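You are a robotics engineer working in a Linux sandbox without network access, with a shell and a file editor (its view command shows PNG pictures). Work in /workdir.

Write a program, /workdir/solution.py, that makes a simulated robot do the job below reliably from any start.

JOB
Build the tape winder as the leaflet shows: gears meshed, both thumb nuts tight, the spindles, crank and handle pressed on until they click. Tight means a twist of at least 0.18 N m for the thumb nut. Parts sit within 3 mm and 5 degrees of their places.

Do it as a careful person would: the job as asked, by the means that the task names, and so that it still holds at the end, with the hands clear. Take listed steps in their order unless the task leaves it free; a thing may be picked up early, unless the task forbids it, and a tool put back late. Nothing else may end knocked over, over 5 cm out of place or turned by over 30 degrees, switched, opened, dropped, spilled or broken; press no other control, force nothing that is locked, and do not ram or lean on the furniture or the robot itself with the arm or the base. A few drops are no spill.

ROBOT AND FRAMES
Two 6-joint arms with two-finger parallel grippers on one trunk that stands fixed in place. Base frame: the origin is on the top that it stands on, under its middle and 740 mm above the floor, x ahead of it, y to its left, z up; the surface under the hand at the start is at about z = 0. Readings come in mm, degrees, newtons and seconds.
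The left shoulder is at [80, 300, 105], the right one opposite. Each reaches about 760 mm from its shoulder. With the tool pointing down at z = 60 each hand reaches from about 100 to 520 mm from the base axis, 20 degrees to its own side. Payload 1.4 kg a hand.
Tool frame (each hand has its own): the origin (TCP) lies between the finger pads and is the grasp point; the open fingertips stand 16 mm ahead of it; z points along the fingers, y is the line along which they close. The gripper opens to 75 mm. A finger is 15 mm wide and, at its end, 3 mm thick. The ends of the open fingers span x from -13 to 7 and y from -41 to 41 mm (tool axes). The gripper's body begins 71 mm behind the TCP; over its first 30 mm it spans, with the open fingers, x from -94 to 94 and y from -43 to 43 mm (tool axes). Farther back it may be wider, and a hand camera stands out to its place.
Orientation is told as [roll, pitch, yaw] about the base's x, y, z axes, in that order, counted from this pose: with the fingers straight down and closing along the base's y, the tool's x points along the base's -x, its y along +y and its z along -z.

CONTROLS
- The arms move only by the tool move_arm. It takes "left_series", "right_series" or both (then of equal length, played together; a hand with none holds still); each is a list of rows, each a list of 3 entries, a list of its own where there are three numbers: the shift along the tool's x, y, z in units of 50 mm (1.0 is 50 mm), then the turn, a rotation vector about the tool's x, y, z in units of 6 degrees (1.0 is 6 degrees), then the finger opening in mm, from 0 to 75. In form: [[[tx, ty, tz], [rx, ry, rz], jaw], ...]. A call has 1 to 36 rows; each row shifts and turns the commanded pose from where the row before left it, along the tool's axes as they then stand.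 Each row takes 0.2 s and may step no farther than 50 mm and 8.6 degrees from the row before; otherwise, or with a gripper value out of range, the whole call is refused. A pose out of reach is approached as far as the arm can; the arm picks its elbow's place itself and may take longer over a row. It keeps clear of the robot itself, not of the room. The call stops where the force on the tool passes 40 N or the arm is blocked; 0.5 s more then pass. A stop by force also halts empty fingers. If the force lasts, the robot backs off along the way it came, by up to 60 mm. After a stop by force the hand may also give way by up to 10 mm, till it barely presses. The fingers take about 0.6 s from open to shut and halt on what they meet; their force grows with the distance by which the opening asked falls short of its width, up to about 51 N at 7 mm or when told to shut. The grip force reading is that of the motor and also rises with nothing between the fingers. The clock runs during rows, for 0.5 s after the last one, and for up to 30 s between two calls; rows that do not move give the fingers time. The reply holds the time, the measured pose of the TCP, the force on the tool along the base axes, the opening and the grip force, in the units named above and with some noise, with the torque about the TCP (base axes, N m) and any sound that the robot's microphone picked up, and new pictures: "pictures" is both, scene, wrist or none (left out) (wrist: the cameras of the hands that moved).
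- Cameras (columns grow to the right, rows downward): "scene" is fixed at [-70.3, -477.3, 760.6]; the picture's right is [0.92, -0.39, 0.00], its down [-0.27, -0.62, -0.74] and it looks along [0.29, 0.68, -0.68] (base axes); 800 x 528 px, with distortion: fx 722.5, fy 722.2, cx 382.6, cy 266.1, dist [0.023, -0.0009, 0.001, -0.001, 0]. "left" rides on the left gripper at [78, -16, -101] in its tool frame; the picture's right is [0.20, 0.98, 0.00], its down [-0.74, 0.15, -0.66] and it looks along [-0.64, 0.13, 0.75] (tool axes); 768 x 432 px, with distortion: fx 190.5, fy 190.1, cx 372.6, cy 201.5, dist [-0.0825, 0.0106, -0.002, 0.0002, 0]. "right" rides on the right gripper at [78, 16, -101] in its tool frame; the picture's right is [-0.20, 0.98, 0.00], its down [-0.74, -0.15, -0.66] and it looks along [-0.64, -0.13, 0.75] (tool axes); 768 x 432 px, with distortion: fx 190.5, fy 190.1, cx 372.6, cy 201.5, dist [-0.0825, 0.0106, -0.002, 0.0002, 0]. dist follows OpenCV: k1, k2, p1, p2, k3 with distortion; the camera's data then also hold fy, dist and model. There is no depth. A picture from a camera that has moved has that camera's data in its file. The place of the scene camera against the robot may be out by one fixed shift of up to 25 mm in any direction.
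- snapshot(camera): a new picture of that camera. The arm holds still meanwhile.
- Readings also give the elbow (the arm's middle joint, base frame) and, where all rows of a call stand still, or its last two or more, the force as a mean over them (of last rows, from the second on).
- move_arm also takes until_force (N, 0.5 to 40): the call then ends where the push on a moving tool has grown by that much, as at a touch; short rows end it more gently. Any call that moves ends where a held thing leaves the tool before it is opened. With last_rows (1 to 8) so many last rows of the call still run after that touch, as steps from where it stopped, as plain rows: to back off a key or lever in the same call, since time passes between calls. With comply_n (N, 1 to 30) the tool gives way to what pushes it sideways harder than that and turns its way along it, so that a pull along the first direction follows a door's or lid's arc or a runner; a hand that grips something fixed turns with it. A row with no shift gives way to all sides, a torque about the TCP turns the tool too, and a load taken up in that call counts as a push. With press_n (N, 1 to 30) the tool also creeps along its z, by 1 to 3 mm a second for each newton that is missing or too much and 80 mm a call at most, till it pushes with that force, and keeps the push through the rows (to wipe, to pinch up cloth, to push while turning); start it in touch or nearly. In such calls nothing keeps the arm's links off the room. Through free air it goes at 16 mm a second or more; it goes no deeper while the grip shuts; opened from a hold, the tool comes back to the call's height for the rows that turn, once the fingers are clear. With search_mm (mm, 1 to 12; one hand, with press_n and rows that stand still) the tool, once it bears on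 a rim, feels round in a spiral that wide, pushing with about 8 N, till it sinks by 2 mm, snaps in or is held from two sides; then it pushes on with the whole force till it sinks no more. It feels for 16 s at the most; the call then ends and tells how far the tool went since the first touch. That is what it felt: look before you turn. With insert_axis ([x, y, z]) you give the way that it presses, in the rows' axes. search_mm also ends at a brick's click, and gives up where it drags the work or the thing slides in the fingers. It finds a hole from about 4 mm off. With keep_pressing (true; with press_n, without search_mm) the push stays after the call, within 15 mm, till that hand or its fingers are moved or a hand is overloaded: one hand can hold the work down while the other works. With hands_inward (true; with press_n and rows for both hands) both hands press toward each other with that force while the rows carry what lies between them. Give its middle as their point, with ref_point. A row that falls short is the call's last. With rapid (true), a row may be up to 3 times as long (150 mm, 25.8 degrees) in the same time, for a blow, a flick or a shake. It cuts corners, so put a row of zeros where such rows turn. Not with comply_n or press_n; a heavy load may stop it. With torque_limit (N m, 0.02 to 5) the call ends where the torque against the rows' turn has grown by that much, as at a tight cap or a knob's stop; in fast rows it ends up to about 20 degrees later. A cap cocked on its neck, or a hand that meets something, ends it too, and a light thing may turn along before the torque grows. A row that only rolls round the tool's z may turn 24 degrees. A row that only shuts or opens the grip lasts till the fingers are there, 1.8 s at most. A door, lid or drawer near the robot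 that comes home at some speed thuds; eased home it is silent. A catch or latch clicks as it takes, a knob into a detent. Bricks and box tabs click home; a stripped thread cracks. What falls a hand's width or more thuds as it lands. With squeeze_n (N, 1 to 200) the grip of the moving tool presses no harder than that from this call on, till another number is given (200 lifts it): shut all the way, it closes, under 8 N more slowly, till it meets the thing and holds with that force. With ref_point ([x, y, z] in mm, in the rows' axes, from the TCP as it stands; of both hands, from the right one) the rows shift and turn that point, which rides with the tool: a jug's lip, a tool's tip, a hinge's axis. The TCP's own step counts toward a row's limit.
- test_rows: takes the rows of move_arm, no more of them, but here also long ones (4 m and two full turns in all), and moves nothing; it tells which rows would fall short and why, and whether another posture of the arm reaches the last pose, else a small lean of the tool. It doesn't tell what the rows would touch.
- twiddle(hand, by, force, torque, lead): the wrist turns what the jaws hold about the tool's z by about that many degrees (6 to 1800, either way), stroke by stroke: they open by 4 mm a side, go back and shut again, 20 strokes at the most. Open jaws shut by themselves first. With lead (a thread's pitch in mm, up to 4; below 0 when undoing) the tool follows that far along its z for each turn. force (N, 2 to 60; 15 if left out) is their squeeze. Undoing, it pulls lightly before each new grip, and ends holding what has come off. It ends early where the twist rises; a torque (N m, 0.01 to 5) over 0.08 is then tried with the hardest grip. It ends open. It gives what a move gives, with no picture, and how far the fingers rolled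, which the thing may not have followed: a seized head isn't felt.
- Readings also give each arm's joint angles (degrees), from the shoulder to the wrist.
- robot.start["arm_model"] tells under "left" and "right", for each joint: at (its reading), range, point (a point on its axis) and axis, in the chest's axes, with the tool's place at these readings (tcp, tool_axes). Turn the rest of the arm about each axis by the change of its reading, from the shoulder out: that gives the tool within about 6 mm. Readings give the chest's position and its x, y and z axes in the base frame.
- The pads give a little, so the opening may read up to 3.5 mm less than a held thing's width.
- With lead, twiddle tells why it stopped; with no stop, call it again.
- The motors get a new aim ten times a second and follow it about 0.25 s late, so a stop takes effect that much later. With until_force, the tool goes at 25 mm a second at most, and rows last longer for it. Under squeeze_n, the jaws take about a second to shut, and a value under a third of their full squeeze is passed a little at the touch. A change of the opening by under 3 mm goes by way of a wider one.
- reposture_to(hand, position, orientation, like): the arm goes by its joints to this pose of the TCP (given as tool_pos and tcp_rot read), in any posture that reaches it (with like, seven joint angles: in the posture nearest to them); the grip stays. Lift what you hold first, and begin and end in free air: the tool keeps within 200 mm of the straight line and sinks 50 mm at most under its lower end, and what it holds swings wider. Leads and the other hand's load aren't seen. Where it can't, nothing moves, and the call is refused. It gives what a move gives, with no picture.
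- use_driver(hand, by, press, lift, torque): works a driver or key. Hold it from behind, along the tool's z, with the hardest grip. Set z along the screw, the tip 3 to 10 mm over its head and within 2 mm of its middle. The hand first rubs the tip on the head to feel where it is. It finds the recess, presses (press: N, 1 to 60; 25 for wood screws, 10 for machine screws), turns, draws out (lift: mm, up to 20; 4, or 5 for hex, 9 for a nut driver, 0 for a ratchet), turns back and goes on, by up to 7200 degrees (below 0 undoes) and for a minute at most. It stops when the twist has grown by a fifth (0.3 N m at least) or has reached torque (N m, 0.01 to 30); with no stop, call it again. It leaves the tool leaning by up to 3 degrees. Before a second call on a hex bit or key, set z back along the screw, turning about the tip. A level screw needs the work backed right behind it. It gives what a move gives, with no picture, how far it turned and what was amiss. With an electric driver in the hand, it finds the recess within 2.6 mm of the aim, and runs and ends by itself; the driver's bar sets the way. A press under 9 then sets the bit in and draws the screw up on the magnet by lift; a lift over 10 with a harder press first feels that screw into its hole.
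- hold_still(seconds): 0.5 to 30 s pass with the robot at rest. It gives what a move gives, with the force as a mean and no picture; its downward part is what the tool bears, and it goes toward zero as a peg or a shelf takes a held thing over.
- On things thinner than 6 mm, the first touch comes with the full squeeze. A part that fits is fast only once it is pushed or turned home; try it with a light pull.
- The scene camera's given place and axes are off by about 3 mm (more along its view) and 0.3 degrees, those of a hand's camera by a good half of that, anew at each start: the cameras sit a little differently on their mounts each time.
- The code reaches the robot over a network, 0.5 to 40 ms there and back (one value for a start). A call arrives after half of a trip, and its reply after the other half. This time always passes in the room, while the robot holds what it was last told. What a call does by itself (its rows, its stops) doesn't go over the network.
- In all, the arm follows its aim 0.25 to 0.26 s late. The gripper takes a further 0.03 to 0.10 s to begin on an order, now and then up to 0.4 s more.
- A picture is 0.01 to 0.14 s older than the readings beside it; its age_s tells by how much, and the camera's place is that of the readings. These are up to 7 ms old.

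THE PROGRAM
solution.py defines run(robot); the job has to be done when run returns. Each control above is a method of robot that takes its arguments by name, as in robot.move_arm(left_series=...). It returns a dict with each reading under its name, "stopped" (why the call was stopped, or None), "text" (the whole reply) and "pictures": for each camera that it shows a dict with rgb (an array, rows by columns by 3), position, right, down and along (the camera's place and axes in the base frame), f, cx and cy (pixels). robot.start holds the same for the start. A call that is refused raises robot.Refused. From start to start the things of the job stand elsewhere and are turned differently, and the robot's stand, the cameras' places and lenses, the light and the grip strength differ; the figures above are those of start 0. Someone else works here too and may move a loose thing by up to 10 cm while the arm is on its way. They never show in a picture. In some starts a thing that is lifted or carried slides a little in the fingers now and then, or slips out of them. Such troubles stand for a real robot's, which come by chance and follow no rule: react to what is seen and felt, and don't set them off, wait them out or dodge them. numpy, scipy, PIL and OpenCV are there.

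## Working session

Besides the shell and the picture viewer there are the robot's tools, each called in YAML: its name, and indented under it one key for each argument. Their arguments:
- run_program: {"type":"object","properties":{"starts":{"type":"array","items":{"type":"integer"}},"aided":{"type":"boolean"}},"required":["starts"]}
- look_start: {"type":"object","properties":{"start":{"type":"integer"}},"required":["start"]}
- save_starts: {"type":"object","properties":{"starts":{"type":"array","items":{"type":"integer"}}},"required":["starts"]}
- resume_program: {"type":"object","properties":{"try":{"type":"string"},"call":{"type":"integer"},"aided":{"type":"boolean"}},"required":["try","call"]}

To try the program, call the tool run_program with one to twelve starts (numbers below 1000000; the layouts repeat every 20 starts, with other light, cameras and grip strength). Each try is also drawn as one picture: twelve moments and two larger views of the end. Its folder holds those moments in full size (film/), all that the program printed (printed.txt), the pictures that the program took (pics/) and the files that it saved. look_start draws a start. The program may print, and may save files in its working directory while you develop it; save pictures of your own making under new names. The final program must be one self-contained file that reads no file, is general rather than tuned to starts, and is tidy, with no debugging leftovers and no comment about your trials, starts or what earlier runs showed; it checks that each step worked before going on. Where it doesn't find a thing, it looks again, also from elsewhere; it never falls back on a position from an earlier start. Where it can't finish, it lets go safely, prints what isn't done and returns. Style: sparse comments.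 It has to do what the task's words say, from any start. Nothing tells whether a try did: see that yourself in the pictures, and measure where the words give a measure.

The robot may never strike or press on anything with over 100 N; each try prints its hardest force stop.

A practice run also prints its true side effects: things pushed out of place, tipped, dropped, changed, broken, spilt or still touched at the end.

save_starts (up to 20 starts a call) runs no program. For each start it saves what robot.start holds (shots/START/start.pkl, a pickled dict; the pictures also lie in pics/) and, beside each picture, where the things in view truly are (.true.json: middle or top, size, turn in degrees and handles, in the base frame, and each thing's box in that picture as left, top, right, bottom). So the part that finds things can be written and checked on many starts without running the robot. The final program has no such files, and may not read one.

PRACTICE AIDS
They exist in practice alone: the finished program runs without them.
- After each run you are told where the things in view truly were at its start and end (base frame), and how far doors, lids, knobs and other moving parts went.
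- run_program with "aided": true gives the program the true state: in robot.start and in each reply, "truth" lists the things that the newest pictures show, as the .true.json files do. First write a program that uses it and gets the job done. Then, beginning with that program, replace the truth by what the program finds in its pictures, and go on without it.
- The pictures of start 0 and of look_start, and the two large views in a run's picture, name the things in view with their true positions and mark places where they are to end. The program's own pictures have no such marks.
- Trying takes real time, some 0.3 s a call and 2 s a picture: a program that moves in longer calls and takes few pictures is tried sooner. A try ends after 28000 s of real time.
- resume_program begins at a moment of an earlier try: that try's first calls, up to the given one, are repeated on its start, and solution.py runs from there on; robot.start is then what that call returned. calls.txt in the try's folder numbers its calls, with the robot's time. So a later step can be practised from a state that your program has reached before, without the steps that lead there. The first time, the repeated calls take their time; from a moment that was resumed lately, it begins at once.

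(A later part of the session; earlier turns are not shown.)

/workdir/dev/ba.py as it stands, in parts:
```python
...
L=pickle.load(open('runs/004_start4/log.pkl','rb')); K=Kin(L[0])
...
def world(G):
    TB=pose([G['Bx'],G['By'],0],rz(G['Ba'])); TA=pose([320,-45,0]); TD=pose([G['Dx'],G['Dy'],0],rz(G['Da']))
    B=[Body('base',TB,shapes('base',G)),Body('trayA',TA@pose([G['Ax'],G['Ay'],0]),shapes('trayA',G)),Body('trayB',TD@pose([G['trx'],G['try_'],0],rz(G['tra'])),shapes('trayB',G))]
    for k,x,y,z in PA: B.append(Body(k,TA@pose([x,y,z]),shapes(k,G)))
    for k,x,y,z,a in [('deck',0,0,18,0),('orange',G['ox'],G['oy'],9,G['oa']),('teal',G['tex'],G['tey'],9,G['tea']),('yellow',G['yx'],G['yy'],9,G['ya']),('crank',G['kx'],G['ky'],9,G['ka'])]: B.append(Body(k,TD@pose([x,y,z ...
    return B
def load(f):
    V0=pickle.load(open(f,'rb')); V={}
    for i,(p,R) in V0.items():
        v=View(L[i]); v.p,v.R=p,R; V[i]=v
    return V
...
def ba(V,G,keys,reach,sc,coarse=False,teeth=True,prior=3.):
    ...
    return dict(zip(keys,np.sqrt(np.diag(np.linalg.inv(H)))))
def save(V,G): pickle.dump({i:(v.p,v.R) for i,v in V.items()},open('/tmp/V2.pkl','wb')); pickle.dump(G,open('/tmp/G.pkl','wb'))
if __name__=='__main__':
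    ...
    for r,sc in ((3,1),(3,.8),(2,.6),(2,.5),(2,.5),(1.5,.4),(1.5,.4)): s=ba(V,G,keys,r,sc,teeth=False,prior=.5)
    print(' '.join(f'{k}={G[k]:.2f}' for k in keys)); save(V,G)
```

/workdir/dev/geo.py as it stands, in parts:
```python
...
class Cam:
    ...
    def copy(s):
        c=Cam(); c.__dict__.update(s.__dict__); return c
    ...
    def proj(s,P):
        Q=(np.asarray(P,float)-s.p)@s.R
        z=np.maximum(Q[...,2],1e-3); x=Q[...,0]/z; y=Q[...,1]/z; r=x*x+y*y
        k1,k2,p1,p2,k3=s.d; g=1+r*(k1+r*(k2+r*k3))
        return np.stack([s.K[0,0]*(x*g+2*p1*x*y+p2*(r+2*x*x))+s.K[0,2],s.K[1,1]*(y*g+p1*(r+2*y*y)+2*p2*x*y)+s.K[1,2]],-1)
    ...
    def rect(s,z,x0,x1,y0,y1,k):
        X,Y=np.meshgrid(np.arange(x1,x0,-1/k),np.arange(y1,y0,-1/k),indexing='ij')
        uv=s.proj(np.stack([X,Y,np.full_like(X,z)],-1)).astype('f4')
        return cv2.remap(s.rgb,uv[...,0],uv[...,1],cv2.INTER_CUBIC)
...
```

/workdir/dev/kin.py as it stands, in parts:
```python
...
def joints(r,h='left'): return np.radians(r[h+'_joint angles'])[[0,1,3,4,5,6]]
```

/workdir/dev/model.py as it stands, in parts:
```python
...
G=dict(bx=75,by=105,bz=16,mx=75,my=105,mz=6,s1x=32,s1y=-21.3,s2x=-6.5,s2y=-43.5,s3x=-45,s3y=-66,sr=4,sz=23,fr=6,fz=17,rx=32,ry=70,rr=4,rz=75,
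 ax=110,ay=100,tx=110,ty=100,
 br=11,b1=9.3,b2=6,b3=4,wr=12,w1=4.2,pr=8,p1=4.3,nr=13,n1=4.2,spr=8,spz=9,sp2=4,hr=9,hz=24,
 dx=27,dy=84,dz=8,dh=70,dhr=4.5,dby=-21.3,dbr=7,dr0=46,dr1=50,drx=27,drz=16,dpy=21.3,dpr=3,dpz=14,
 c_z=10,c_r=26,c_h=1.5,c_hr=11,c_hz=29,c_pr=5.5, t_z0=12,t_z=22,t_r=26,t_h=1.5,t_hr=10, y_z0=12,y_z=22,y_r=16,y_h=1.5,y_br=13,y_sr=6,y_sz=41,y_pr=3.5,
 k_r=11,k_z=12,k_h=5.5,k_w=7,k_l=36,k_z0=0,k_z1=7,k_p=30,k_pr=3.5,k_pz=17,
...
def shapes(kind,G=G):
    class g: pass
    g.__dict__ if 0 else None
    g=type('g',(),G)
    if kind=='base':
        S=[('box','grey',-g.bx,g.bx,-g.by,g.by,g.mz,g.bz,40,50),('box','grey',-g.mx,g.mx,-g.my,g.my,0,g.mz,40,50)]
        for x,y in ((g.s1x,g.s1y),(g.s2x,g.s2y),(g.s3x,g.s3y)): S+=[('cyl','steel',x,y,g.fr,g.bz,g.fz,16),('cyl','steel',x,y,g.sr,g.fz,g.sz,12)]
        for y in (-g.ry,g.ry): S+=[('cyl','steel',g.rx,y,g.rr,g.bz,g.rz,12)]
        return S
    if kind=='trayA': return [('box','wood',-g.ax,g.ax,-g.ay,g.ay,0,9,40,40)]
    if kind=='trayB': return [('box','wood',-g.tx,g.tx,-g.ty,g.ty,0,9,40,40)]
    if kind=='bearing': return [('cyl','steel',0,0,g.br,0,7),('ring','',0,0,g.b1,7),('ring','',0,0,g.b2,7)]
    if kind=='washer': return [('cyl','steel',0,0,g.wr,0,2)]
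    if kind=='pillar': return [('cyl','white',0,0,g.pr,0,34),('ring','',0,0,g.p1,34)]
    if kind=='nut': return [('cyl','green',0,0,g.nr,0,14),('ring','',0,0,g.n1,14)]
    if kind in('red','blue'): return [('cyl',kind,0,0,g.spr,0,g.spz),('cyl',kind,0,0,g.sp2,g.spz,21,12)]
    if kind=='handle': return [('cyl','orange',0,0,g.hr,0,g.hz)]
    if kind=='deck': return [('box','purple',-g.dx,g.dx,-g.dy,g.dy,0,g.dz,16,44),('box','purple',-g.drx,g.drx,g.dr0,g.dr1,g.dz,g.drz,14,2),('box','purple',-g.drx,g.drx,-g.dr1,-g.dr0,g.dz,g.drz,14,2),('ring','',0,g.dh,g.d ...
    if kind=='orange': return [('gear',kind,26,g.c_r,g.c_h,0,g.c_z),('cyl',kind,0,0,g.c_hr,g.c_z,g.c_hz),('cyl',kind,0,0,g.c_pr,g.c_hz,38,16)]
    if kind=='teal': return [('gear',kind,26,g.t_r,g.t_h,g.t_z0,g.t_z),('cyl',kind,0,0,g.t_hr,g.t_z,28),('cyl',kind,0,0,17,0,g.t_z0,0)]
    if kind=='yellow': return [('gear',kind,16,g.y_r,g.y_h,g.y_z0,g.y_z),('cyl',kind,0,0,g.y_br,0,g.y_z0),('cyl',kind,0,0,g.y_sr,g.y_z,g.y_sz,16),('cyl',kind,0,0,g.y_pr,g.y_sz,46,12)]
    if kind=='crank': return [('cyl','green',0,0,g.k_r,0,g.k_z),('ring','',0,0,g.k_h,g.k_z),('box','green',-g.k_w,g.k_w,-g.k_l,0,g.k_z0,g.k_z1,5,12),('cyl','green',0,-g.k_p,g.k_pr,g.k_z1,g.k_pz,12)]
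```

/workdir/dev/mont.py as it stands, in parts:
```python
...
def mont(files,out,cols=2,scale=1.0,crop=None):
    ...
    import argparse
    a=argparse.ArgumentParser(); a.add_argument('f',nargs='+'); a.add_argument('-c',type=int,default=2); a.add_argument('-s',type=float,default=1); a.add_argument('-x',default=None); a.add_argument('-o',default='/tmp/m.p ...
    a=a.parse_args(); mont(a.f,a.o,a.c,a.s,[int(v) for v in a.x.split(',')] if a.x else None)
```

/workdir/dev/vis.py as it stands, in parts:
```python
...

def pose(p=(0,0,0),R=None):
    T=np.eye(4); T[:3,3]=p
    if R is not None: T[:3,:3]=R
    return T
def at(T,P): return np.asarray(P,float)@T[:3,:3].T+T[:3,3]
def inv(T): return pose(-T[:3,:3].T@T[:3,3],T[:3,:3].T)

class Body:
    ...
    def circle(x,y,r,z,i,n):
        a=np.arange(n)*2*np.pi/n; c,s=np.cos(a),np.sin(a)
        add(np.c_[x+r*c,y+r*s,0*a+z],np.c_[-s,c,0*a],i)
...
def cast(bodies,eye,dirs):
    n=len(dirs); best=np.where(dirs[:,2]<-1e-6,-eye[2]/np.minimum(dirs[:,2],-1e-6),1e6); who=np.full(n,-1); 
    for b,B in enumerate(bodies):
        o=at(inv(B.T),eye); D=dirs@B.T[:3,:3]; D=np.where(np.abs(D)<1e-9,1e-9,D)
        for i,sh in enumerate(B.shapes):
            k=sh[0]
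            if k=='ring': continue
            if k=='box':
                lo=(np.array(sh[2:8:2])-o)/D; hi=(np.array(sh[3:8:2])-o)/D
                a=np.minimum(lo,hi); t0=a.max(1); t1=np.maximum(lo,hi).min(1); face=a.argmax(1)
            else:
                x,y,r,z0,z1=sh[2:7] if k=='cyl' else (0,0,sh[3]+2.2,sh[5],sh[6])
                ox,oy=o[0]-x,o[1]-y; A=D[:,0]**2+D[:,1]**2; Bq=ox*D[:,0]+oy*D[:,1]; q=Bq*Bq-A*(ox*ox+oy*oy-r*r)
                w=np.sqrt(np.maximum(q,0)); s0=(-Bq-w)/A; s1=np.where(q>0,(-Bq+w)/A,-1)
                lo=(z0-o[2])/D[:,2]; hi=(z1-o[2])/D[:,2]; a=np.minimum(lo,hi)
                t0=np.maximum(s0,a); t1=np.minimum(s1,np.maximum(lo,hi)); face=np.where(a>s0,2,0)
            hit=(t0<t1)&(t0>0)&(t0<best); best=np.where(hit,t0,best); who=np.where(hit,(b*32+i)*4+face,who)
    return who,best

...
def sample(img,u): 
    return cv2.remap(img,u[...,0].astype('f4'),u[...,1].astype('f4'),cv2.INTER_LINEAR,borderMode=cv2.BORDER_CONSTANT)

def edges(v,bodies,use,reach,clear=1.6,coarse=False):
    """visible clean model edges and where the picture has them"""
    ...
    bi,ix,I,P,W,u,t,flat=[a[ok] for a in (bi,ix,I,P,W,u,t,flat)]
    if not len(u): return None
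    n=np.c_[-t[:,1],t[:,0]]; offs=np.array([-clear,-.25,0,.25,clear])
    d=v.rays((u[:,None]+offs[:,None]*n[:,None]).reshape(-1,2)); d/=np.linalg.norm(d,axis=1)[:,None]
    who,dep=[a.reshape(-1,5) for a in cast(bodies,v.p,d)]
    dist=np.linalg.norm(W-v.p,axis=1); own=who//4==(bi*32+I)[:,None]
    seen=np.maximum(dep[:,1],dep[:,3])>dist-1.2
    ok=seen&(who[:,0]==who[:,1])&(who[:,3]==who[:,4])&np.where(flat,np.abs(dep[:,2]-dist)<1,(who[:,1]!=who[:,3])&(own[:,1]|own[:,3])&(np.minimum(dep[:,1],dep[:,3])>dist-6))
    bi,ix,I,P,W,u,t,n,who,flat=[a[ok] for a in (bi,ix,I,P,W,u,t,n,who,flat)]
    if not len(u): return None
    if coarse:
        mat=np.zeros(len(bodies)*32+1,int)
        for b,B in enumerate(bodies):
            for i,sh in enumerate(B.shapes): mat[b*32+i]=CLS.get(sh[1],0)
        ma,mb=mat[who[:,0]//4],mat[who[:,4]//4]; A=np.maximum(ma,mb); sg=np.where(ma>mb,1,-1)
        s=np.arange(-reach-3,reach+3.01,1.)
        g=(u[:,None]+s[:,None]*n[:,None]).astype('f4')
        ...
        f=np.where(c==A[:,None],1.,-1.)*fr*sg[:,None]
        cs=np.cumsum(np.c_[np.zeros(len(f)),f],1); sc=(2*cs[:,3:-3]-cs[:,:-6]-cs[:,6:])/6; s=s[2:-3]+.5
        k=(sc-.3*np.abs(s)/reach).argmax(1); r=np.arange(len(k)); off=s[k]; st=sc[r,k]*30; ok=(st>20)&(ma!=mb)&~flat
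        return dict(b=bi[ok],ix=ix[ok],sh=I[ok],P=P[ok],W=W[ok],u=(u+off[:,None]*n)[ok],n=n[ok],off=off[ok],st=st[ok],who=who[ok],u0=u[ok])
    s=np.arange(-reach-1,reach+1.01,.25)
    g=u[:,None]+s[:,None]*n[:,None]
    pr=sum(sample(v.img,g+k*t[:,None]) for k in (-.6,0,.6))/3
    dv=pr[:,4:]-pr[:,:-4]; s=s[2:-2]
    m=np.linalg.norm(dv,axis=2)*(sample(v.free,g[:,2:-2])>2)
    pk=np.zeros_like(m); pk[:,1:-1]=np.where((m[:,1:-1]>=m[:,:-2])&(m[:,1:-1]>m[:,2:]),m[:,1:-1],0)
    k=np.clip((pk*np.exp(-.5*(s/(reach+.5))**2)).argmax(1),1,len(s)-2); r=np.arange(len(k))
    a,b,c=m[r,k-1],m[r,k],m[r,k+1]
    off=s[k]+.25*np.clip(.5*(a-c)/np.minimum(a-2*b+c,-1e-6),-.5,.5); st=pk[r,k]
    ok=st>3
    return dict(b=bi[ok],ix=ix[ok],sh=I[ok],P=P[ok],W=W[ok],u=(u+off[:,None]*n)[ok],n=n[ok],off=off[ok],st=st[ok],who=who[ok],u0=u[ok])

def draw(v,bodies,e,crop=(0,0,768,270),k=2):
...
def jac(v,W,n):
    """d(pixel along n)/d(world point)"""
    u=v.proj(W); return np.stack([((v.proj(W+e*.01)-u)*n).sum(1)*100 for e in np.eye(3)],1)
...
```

```bash
cd /workdir; sed -i 's|s.img=cv2.GaussianBlur(s.rgb.astype(.f4.),(0,0),.6)|s.img=cv2.GaussianBlur(255*(s.rgb.astype("f4")/255)**GAM,(0,0),.6)|; s|^def pose|GAM=2.0\ndef pose|' dev/vis.py
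python3 - <<'E'
s=open('/workdir/dev/vis.py').read()
s=s.replace("""    m=np.linalg.norm(dv,axis=2)*(sample""","""    lev=((pr.mean((1,2))+4)/255)**(1-1/GAM)*GAM
    m=np.linalg.norm(dv,axis=2)/lev[:,None]*(sample""")
open('/workdir/dev/vis.py','w').write(s)
E
cat > /tmp/t3.py <<'E'
import sys; sys.path.insert(0,'dev')
from ba import *
G.update(pickle.load(open('/tmp/G.pkl','rb'))); V=load('/tmp/V2.pkl')
G.update(mz=4)
keys=[k for k in G if k not in 'oa tea ya c_r c_h t_r t_h y_r y_h t_z0 y_z0 k_z0 dx dy mz'.split()]
for r,sc in ((2,.5),(2,.5),(1.5,.4),(1.5,.4)): s=ba(V,G,keys,r,sc,teeth=False,prior=.5)
print(' '.join(f'{k}={G[k]:.2f}' for k in keys)); save(V,G)
B=world(G); ims=[]
for i,crop in ((17,(230,0,470,130)),(15,(260,70,500,200)),(29,(270,40,510,170)),(48,(200,0,440,130))):
    ims.append(draw(V[i],B,edges(V[i],B,range(len(B)),2),crop,4))
mont(ims,'/tmp/m.png',2)
E
python3 /tmp/t3.py
```

```text
2 38195 0.336 0.41
2 38660 0.315 0.28
1.5 37925 0.289 0.23
1.5 38101 0.285 0.26
bx=73.30 by=102.85 bz=15.69 mx=74.76 my=104.13 s1x=30.44 s1y=-21.38 s2x=-6.50 s2y=-42.66 s3x=-43.60 s3y=-63.97 sr=3.03 sz=23.10 fr=5.77 fz=16.50 rx=30.71 ry=68.23 rr=3.81 rz=74.22 ax=109.22 ay=99.21 tx=108.54 ty=105.54 br=10.61 b1=9.20 b2=6.06 b3=4.00 wr=11.89 w1=4.20 pr=7.94 p1=4.20 nr=12.63 n1=4.24 spr=7.93 spz=8.04 sp2=3.94 hr=8.73 hz=23.49 dz=8.26 dh=68.27 dhr=4.55 dby=-21.43 dbr=7.04 dr0=43.43 dr1=47.45 drx=27.53 drz=15.83 dpy=21.08 dpr=2.90 dpz=11.83 c_z=10.42 c_hr=10.04 c_hz=28.45 c_pr=4.93 t_z=19.74 t_hr=9.74 y_z=20.22 y_br=13.37 y_sr=5.93 y_sz=40.58 y_pr=2.87 k_r=10.85 k_z=9.25 k_h=5.13 k_w=7.40 k_l=39.83 k_z1=4.66 k_p=32.74 k_pr=3.55 k_pz=15.10 trx=-74.46 try_=-3.65 kx=-69.29 ky=55.12 Bx=261.73 By=192.03 Ba=-8.66 Dx=373.44 Dy=465.34 Da=1.77 ox=-142.88 oy=61.56 tex=-143.20 tey=-59.26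 yx=-69.97 yy=-64.40 ka=0.59 tra=-0.13 Ax=-0.34 Ay=0.33
```

View /tmp/m.png

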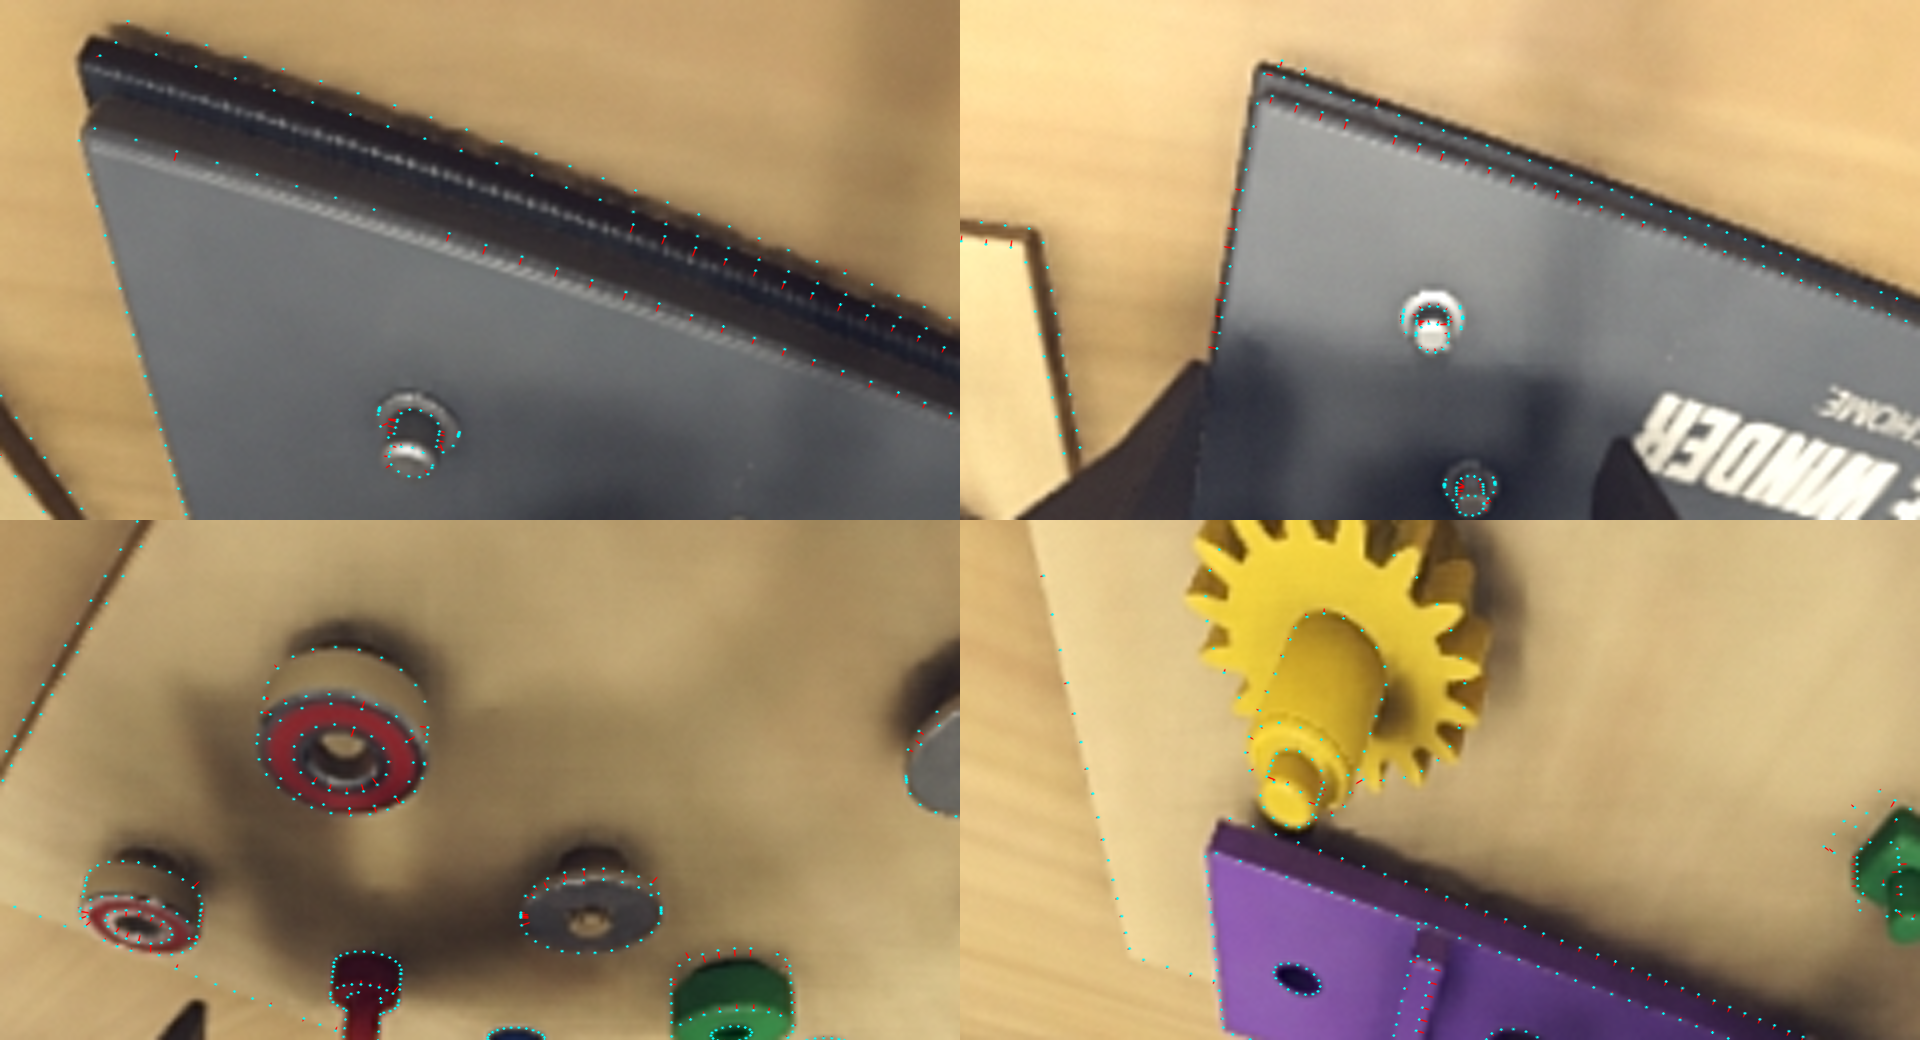

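```bash
cd /workdir; cat > /tmp/t4.py <<'E'
import sys; sys.path.insert(0,'dev')
from ba import *
from scipy.optimize import least_squares
np.set_printoptions(suppress=True,linewidth=200)
G.update(pickle.load(open('/tmp/G.pkl','rb'))); V=load('/tmp/V2.pkl'); B=world(G)
# intrinsics
H=np.zeros((5,5)); g=np.zeros(5); Hs={}
for i,v in V.items():
    e=edges(v,B,range(len(B)),1.5); r=e['off']; gw=jac(v,e['W'],e['n']); Jc=-np.c_[gw,np.cross(e['W']-v.p,gw)]; Jm=[]
    for k in range(5):
        c=v.copy(); c.K=v.K.copy(); c.d=v.d.copy()
        if k==0: c.K[0,0]+=.01;c.K[1,1]+=.01
        if k==1: c.K[1,1]+=.01
        if k in(2,3): c.K[k-2,2]+=.01
        if k==4: c.d[0]+=1e-4
        Jm.append(((c.proj(e['W'])-v.proj(e['W']))*e['n']).sum(1)*100)
    Jm=np.array(Jm).T; w=np.minimum(e['st']/15,1)/(1+(r/.4)**2)/.16
    A=Jc.T@(Jc*w[:,None]); C=Jc.T@(Jm*w[:,None]); Ai=np.linalg.inv(A); H+=Jm.T@(Jm*w[:,None])-C.T@Ai@C; g+=Jm.T@(w*r)-C.T@Ai@Jc.T@(w*r)
print('intr',np.linalg.solve(H,g).round(2))
def frames(q):
    R=np.eye(3); t=np.zeros(3); A=[];P=[]
    for i in range(6):
        A.append(R@K.ax[i]); P.append(R@K.pt[i]+t); Q=rv(K.ax[i]*(q[i]-K.at[i])); t=t+R@(K.pt[i]-Q@K.pt[i]); R=R@Q
    return np.array(A),np.array(P),R@K.tcp+t,R@K.R
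def tau(q):
    A,P,p,R=frames(q); M=[(1.2,(P[1]+P[2])/2,1),(1.,(P[2]+P[3])/2,2),(.4,P[4],3),(.9,p-R[:,2]*110,5)]
    return np.array([sum(m*9.81e-3*np.cross(c-P[j],[0,0,-1])@A[j] for m,c,k in M if k>=j) for j in range(6)])
ids=list(V); Q=np.array([joints(L[i]) for i in ids]); TAU=np.array([tau(q) for q in Q]); DQ=np.sign(Q-np.array([joints(L[i-1]) for i in ids]))
print(TAU.min(0).round(2),TAU.max(0).round(2))
def res(x,mode):
    out=[]
    for k,i in enumerate(ids):
        q=Q[k]; dq=np.radians(x[:6]+(mode>0)*x[6:12]*TAU[k]+(mode>2)*x[24:30]*DQ[k]); a=K.fk(q); b=K.fk(q+dq); v=V[i]
        T=pose(b[0],b[1])@inv(pose(a[0],a[1]))@v.tool
        if mode>1: T=pose(x[18:21]+[60,300,0],rv(np.radians(x[21:24])))@pose([-60,-300,0])@T
        Tt=pose(v.p,v.R)@inv(pose(x[12:15],rv(np.radians(x[15:18])))@v.mount)
        out.append(np.r_[Tt[:3,3]-T[:3,3],Rot.from_matrix(Tt[:3,:3]@T[:3,:3].T).as_rotvec(degrees=True)])
    return np.array(out)
pr=np.r_[[3]*6,[1]*6,[2]*3,[.2]*3,[3]*3,[.5]*3,[.3]*6]
for mode in range(4):
    o=least_squares(lambda x:np.r_[(res(x,mode)*[1,1,1,3,3,3]).ravel(),x/pr],np.zeros(30),loss='soft_l1'); print(mode,res(o.x,mode).std(0).round(2),'\n  ',o.x.round(2))
for k,i in enumerate(ids): print(i,res(o.x,3)[k].round(1),end=' ' if k%4<3 else '\n')
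E
python3 /tmp/t4.py
```

```text
intr [ 0.13 -0.19 -0.07  0.22 -0.  ]
[ 0.    1.83  3.76 -0.66 -0.37 -0.01] [0.   9.22 4.95 0.62 0.38 0.01]
0 [4.3  3.98 3.93 0.96 0.92 1.02] 
   [ 1.87 -0.29  1.22 -3.16  1.52 -1.01 -0.   -0.   -0.   -0.    0.   -0.    3.32  1.76 -7.32 -0.13 -0.62 -0.    0.    0.    0.    0.    0.    0.    0.    0.    0.    0.    0.    0.  ]
1 [4.1  4.32 2.98 0.91 0.96 1.02] 
   [ 1.68 -2.49  5.43 -2.26  1.3  -1.2   0.    0.22 -0.95  1.58 -0.74 -0.05  0.86  0.5  -3.15 -0.36 -0.65  0.01  0.    0.    0.    0.    0.    0.    0.    0.    0.    0.    0.    0.  ]
2 [1.63 2.31 2.9  0.86 0.89 1.02] 
   [  0.5    0.08   0.99  -2.82   1.23  -2.31   0.     0.08  -0.2    0.66   0.5   -0.02  -0.3    0.23  -2.    -0.1   -0.18   0.01 -10.44  -2.72   1.89  -0.07  -0.65  -0.01   0.     0.     0.     0.
   0.     0.  ]
3 [1.58 2.27 2.9  0.86 0.89 1.03] 
   [  0.5    0.19   1.07  -2.92   1.2   -2.33   0.     0.07  -0.21   0.63   0.56   0.    -0.41   0.24  -2.47  -0.08  -0.16   0.01 -10.67  -2.53   1.76  -0.05  -0.68  -0.01  -0.11  -0.03  -0.03   0.
  -0.04  -0.06]
1 [ 0.3  0.2  0.3 -0.1  0.1 -0. ] 2 [ 0.1  0.4  0.  -0.   0.1 -0.1] 3 [ 0.4  0.6 -0.  -0.1  0.2  0. ] 4 [ 0.5  0.3 -0.1 -0.   0.   0. ]
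5 [-0.6 -0.2 -0.2  0.  -0.1  0. ] 6 [-0.9 -0.3  0.8  0.4 -0.   0.1] 7 [-0.3 -0.8  0.6  0.3  0.2  0.1] 8 [ 0.2  0.7  0.2  0.1 -0.1 -0.2]
9 [ 0.4  1.2  0.6 -0.1  0.3  0.1] 10 [ 0.2  0.6  0.4 -0.2  0.1  0. ] 11 [ 0.6  0.5 -0.3 -0.1  0.1 -0.1] 12 [ 0.5  0.2 -0.6 -0.1  0.  -0.1]
13 [ 1.5  0.3  0.1  0.  -0.3 -0.1] 14 [-0.2  0.6  0.1 -0.   0.1  0. ] 15 [-0.6  0.2 -0.  -0.1  0.1  0.2] 16 [ 0.3  0.6 -0.2 -0.1  0.1 -0.1]
17 [-0.1  0.4 -0.5 -0.2 -0.  -0. ] 18 [ 0.4  0.6 -0.1 -0.  -0.  -0.1] 19 [-0.2 -0.2  0.4  0.  -0.1  0.1] 20 [-0.1 -0.2 -0.4  0.1 -0.1  0.1]
21 [ 0.6  0.  -1.4 -0.1 -0.5 -0.2] 22 [ 0.1 -0.5  0.2  0.3  0.  -0. ] 23 [-0.2 -0.2  0.   0.1 -0.2 -0.1] 24 [-0.2 -0.2  0.5  0.1  0.1 -0.1]
25 [-0.4 -0.6  0.   0.1 -0.  -0.2] 26 [-0.  -0.7 -0.3  0.   0.1 -0.2] 27 [-0.1 -0.1 -0.1 -0.1 -0.  -0.2] 29 [ 0.1 -0.8 -0.8 -0.2 -0.2  0. ]
30 [0.8 0.3 0.3 0.  0.  0.2] 31 [-0.5 -0.1 -0.2 -0.  -0.2 -0.1] 32 [-0.5 -0.1  0.1 -0.2 -0.1 -0.1] 33 [-0.  -0.2 -0.4 -0.1  0.1 -0.2]
37 [ 0.6  0.8  1.  -0.1  0.2 -0.2] 38 [-1.8 -1.1 -3.6  0.2 -1.8  0.1] 39 [-0.  -5.5 -5.6  1.9 -2.3  1.8] 40 [ 0.1  2.1  0.9 -0.   0.2  0. ]
41 [-6.8 -4.9 14.7 -4.6  2.2 -4.2] 42 [-0.1 -5.  -6.8  0.8 -1.9  1.5] 43 [-1.3 -3.5 -2.2  1.7 -2.5  1.9] 44 [-0.2  0.1 -2.2 -0.3 -2.6 -0. ]
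45 [ 0.8  1.4  0.6 -0.   0.2 -0.2] 46 [ 1.8 -0.4  4.9 -0.3  2.   0.5] 47 [ 0.1  1.3 -0.1 -0.1 -0.2 -0. ] 48 [ 0.2  1.5  0.8 -0.4  0.1 -0.3]
49 [ -7.3 -11.5   5.5   2.    0.9   4.6] 
```

```bash
cd /workdir; cat > /tmp/t5.py <<'E'
src=open('/tmp/t4.py').read()
exec(src[:src.index('# intrinsics')]); exec(src[src.index('def frames'):src.index('pr=np.r_')])
pr=np.r_[[3]*6,[1]*6,[2]*3,[.2]*3,[10]*3,[1]*3,[.3]*6]
good=np.array([i<38 or i in (40,45,47,48) for i in ids])
o=least_squares(lambda x:np.r_[(res(x,2)[good]*[1,1,1,3,3,3]).ravel()*2,x/pr],np.zeros(30),loss='soft_l1'); x=o.x; print(x.round(2),res(x,2)[good].std(0))
for k,i in enumerate(ids):
    q=Q[k]; dq=np.radians(x[:6]+x[6:12]*TAU[k]); a=K.fk(q); b=K.fk(q+dq); v=V[i]
    T=pose(x[18:21]+[60,300,0],rv(np.radians(x[21:24])))@pose([-60,-300,0])@pose(b[0],b[1])@inv(pose(a[0],a[1]))@v.tool@pose(x[12:15],rv(np.radians(x[15:18])))@v.mount
    if i>=38: v.p,v.R=T[:3,3],T[:3,:3]
save(V,G)
ims=[]
for i,b,z in ((43,16,19.5),(49,16,19.5),(39,17,29),(40,17,29),(43,18,29),(48,18,29),(43,19,19),(48,19,19)):
    c=B[b].T[:3,3]; im=V[i].rect(z,c[0]-35,c[0]+35,c[1]-35-(b==19)*15,c[1]+35-(b==19)*15,6)[:,:,::-1].copy()
    for r in (10,20,28) if b!=18 else (10,14,18): cv2.circle(im,(210-(b==19)*90,210),r*6,(255,255,255),1)
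    ims.append(im)
mont(ims,'/tmp/m.png',4)
E
python3 /tmp/t5.py
```

```text
[ 0.    1.83  3.76 -0.66 -0.37 -0.01] [0.   9.22 4.95 0.62 0.38 0.01]
[  0.54   0.63  -0.11  -2.93   1.29  -2.25  -0.     0.05   0.02   0.44   0.26  -0.14  -0.55   0.41  -1.67   0.02  -0.16   0.01 -11.16  -1.68   2.97  -0.05  -0.73  -0.06   0.     0.     0.     0.
   0.     0.  ] [0.60814988 0.58869753 0.45537546 0.11169064 0.16285612 0.18861781]
```

View /tmp/m.png

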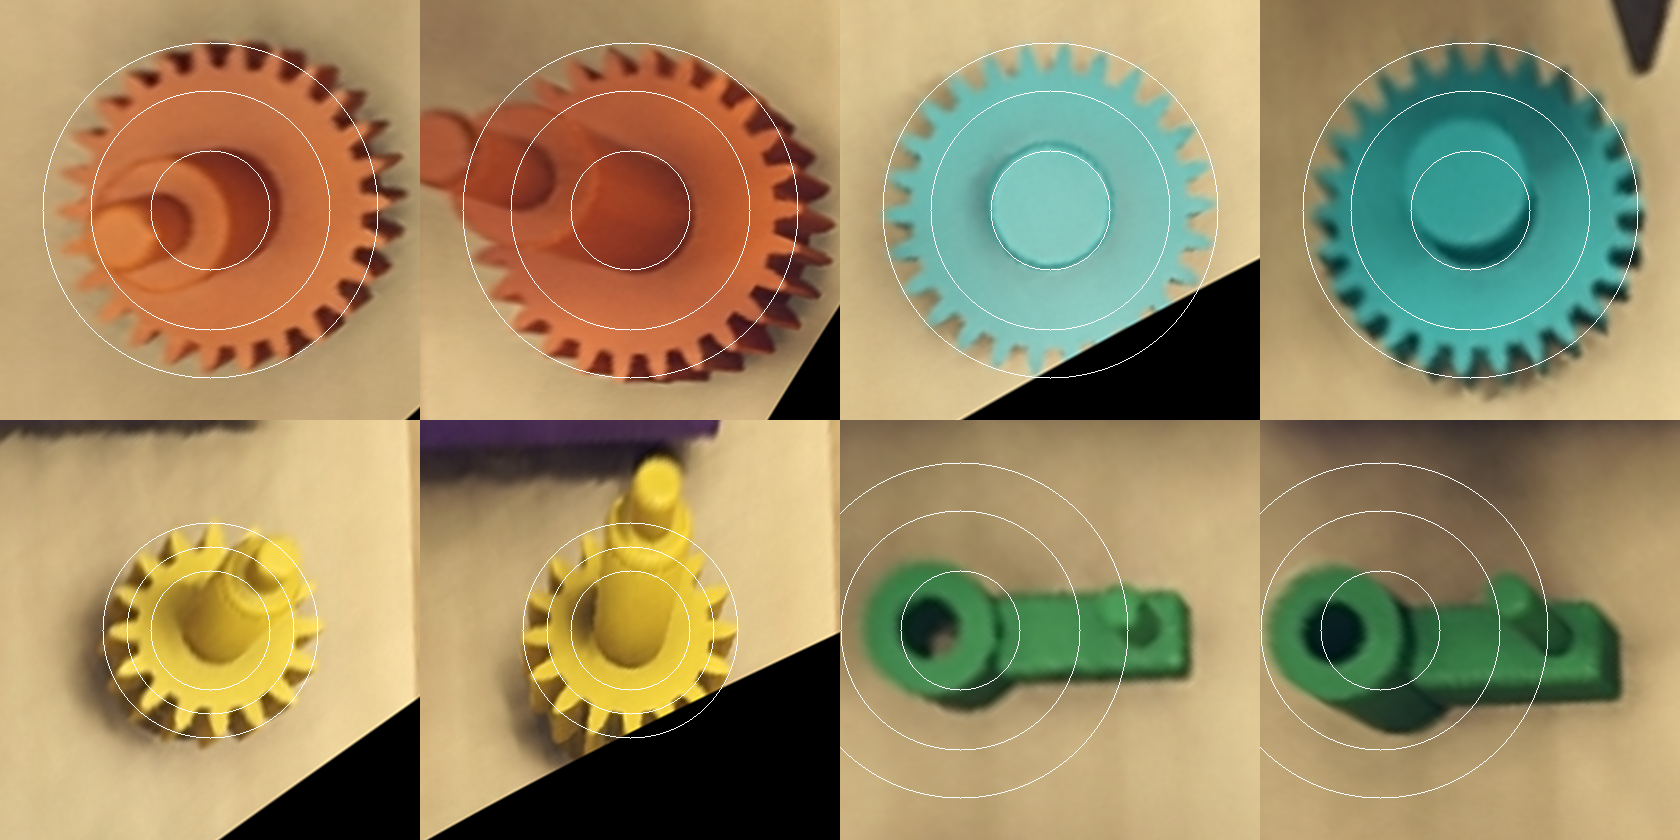

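```bash
cd /workdir; python3 - <<'E'
s=open('dev/vis.py').read()
s=s.replace("    bi,ix,I,P,W,u,t,n,who,flat=[a[ok] for a in (bi,ix,I,P,W,u,t,n,who,flat)]","""    if not coarse: ok&=~((W[:,2]<9.3)&(P[:,2]<.1)&np.array([bodies[b].kind!='base' for b in bi]))
    ok&=~(np.array([bodies[b].kind=='base' for b in bi])&(I<2)&(who[:,0]>=0)&(who[:,4]>=0)&(who[:,0]//128==who[:,4]//128))
    bi,ix,I,P,W,u,t,n,who,flat=[a[ok] for a in (bi,ix,I,P,W,u,t,n,who,flat)]""")
s=s.replace("(0,0,sh[3]+2.2,sh[5],sh[6])","(0,0,sh[3]+1.5,sh[5],sh[6])")
open('dev/vis.py','w').write(s)
s=open('dev/model.py').read()
s=s.replace("('cyl','green',0,0,g.nr,0,14)","('cyl','green',0,0,g.nr,g.nz,14)").replace("G=dict(","G=dict(nz=3,cn=26,tn=26,")
s=s.replace("kind,26,g.c_r","kind,g.cn,g.c_r").replace("kind,26,g.t_r","kind,g.tn,g.t_r")
open('dev/model.py','w').write(s)
E
cat > /tmp/t6.py <<'E'
import sys; sys.path.insert(0,'dev')
from ba import *
G.update(pickle.load(open('/tmp/G.pkl','rb'))); V=load('/tmp/V2.pkl')
G.update(k_z=12,k_z1=7,k_pz=17,k_r=11,k_w=7,k_l=38,k_p=31,kx=-69.5,ky=54.5,t_z=20,c_z=10,y_z=20,mz=4)
keys='Dx Dy Da ox oy tex tey yx yy kx ky trx try_ tx ty k_z k_z1 k_pz k_l k_p'.split()
VB={i:v for i,v in V.items() if i>=37 or i in(1,2,18,11)}
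for r,sc in ((3,1),(2,.6),(2,.5)): s=ba(VB,G,keys,r,sc,teeth=False,prior=1)
B=world(G)
for i,b,z,r,key in ((43,16,19,26,'oa'),(39,17,29,26,'tea'),(40,17,29,26,'tea'),(43,18,29,16,'ya')):
    a=np.arange(360)*np.pi/180; u=V[i].proj(at(B[b].T,np.c_[r*np.cos(a),r*np.sin(a),0*a+z-9])); f=sample(V[i].img,u[None])[0]
    f=f[:,1]-f[:,0] if b==17 else f[:,0]-f[:,2]
    F=np.fft.rfft(f); n=10+np.abs(F[10:40]).argmax(); G[key]=-np.degrees(np.angle(F[n]))/n; print(key,n,G[key])
    if b==17: G['tn']=n
    if b==16: G['cn']=n
G.update(c_h=1.2,t_h=1.2,y_h=1.2)
keys=[k for k in G if k not in 'cn tn c_r t_r y_r t_z0 y_z0 k_z0 dx dy mz b3 w1'.split()]
for r,sc in ((2,.6),(1.5,.5),(1.5,.4),(1.5,.4),(1.5,.4),(1.5,.4)): s=ba(V,G,keys,r,sc,prior=.5)
print(' '.join(f'{k}={G[k]:.2f}' for k in keys)); save(V,G)
B=world(G); ims=[]
for i,crop in ((43,(200,20,520,220)),(49,(160,0,480,200)),(40,(220,50,540,250)),(46,(220,0,540,200))):
    ims.append(draw(V[i],B,edges(V[i],B,range(len(B)),1.5),crop,3))
mont(ims,'/tmp/m.png',2)
E
python3 /tmp/t6.py
```

```text
3 12816 0.436 1.03
2 12512 0.3 0.42
2 12529 0.277 0.35
oa 26 6.707030076246995
tea 26 6.918438838078425
tea 26 6.686191852276142
ya 16 -0.14870938658714294
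2 36548 0.281 0.51
1.5 36174 0.249 0.39
1.5 36230 0.239 0.19
1.5 36281 0.233 0.12
1.5 36313 0.231 0.1
1.5 36320 0.23 0.12
nz=3.83 bx=72.89 by=102.60 bz=15.94 mx=74.76 my=103.35 s1x=30.18 s1y=-21.27 s2x=-6.69 s2y=-42.52 s3x=-43.57 s3y=-63.77 sr=2.86 sz=23.23 fr=5.79 fz=16.55 rx=30.34 ry=68.01 rr=3.82 rz=74.33 ax=109.35 ay=99.32 tx=109.47 ty=104.37 br=10.61 b1=9.21 b2=6.09 wr=11.92 pr=7.97 p1=4.21 nr=12.78 n1=4.24 spr=7.95 spz=8.19 sp2=3.97 hr=9.19 hz=23.66 dz=8.19 dh=68.19 dhr=4.57 dby=-21.35 dbr=7.11 dr0=42.52 dr1=47.67 drx=27.03 drz=15.95 dpy=21.11 dpr=3.04 dpz=10.63 c_z=10.55 c_h=1.23 c_hr=10.03 c_hz=28.49 c_pr=4.94 t_z=20.09 t_h=1.24 t_hr=9.74 y_z=20.52 y_h=1.24 y_br=13.46 y_sr=5.95 y_sz=40.74 y_pr=2.79 k_r=11.10 k_z=13.01 k_h=4.97 k_w=6.65 k_l=37.25 k_z1=8.73 k_p=30.26 k_pr=3.93 k_pz=15.91 trx=-75.23 try_=-5.39 kx=-70.14 ky=53.69 Bx=261.87 By=191.72 Ba=-8.58 Dx=373.30 Dy=465.04 Da=1.71 ox=-143.23 oy=60.14 oa=6.86 tex=-143.22 tey=-60.07 tea=6.89 yx=-70.14 yy=-65.06 ya=0.01 ka=0.07 tra=0.06 Ax=-0.26 Ay=0.22
```

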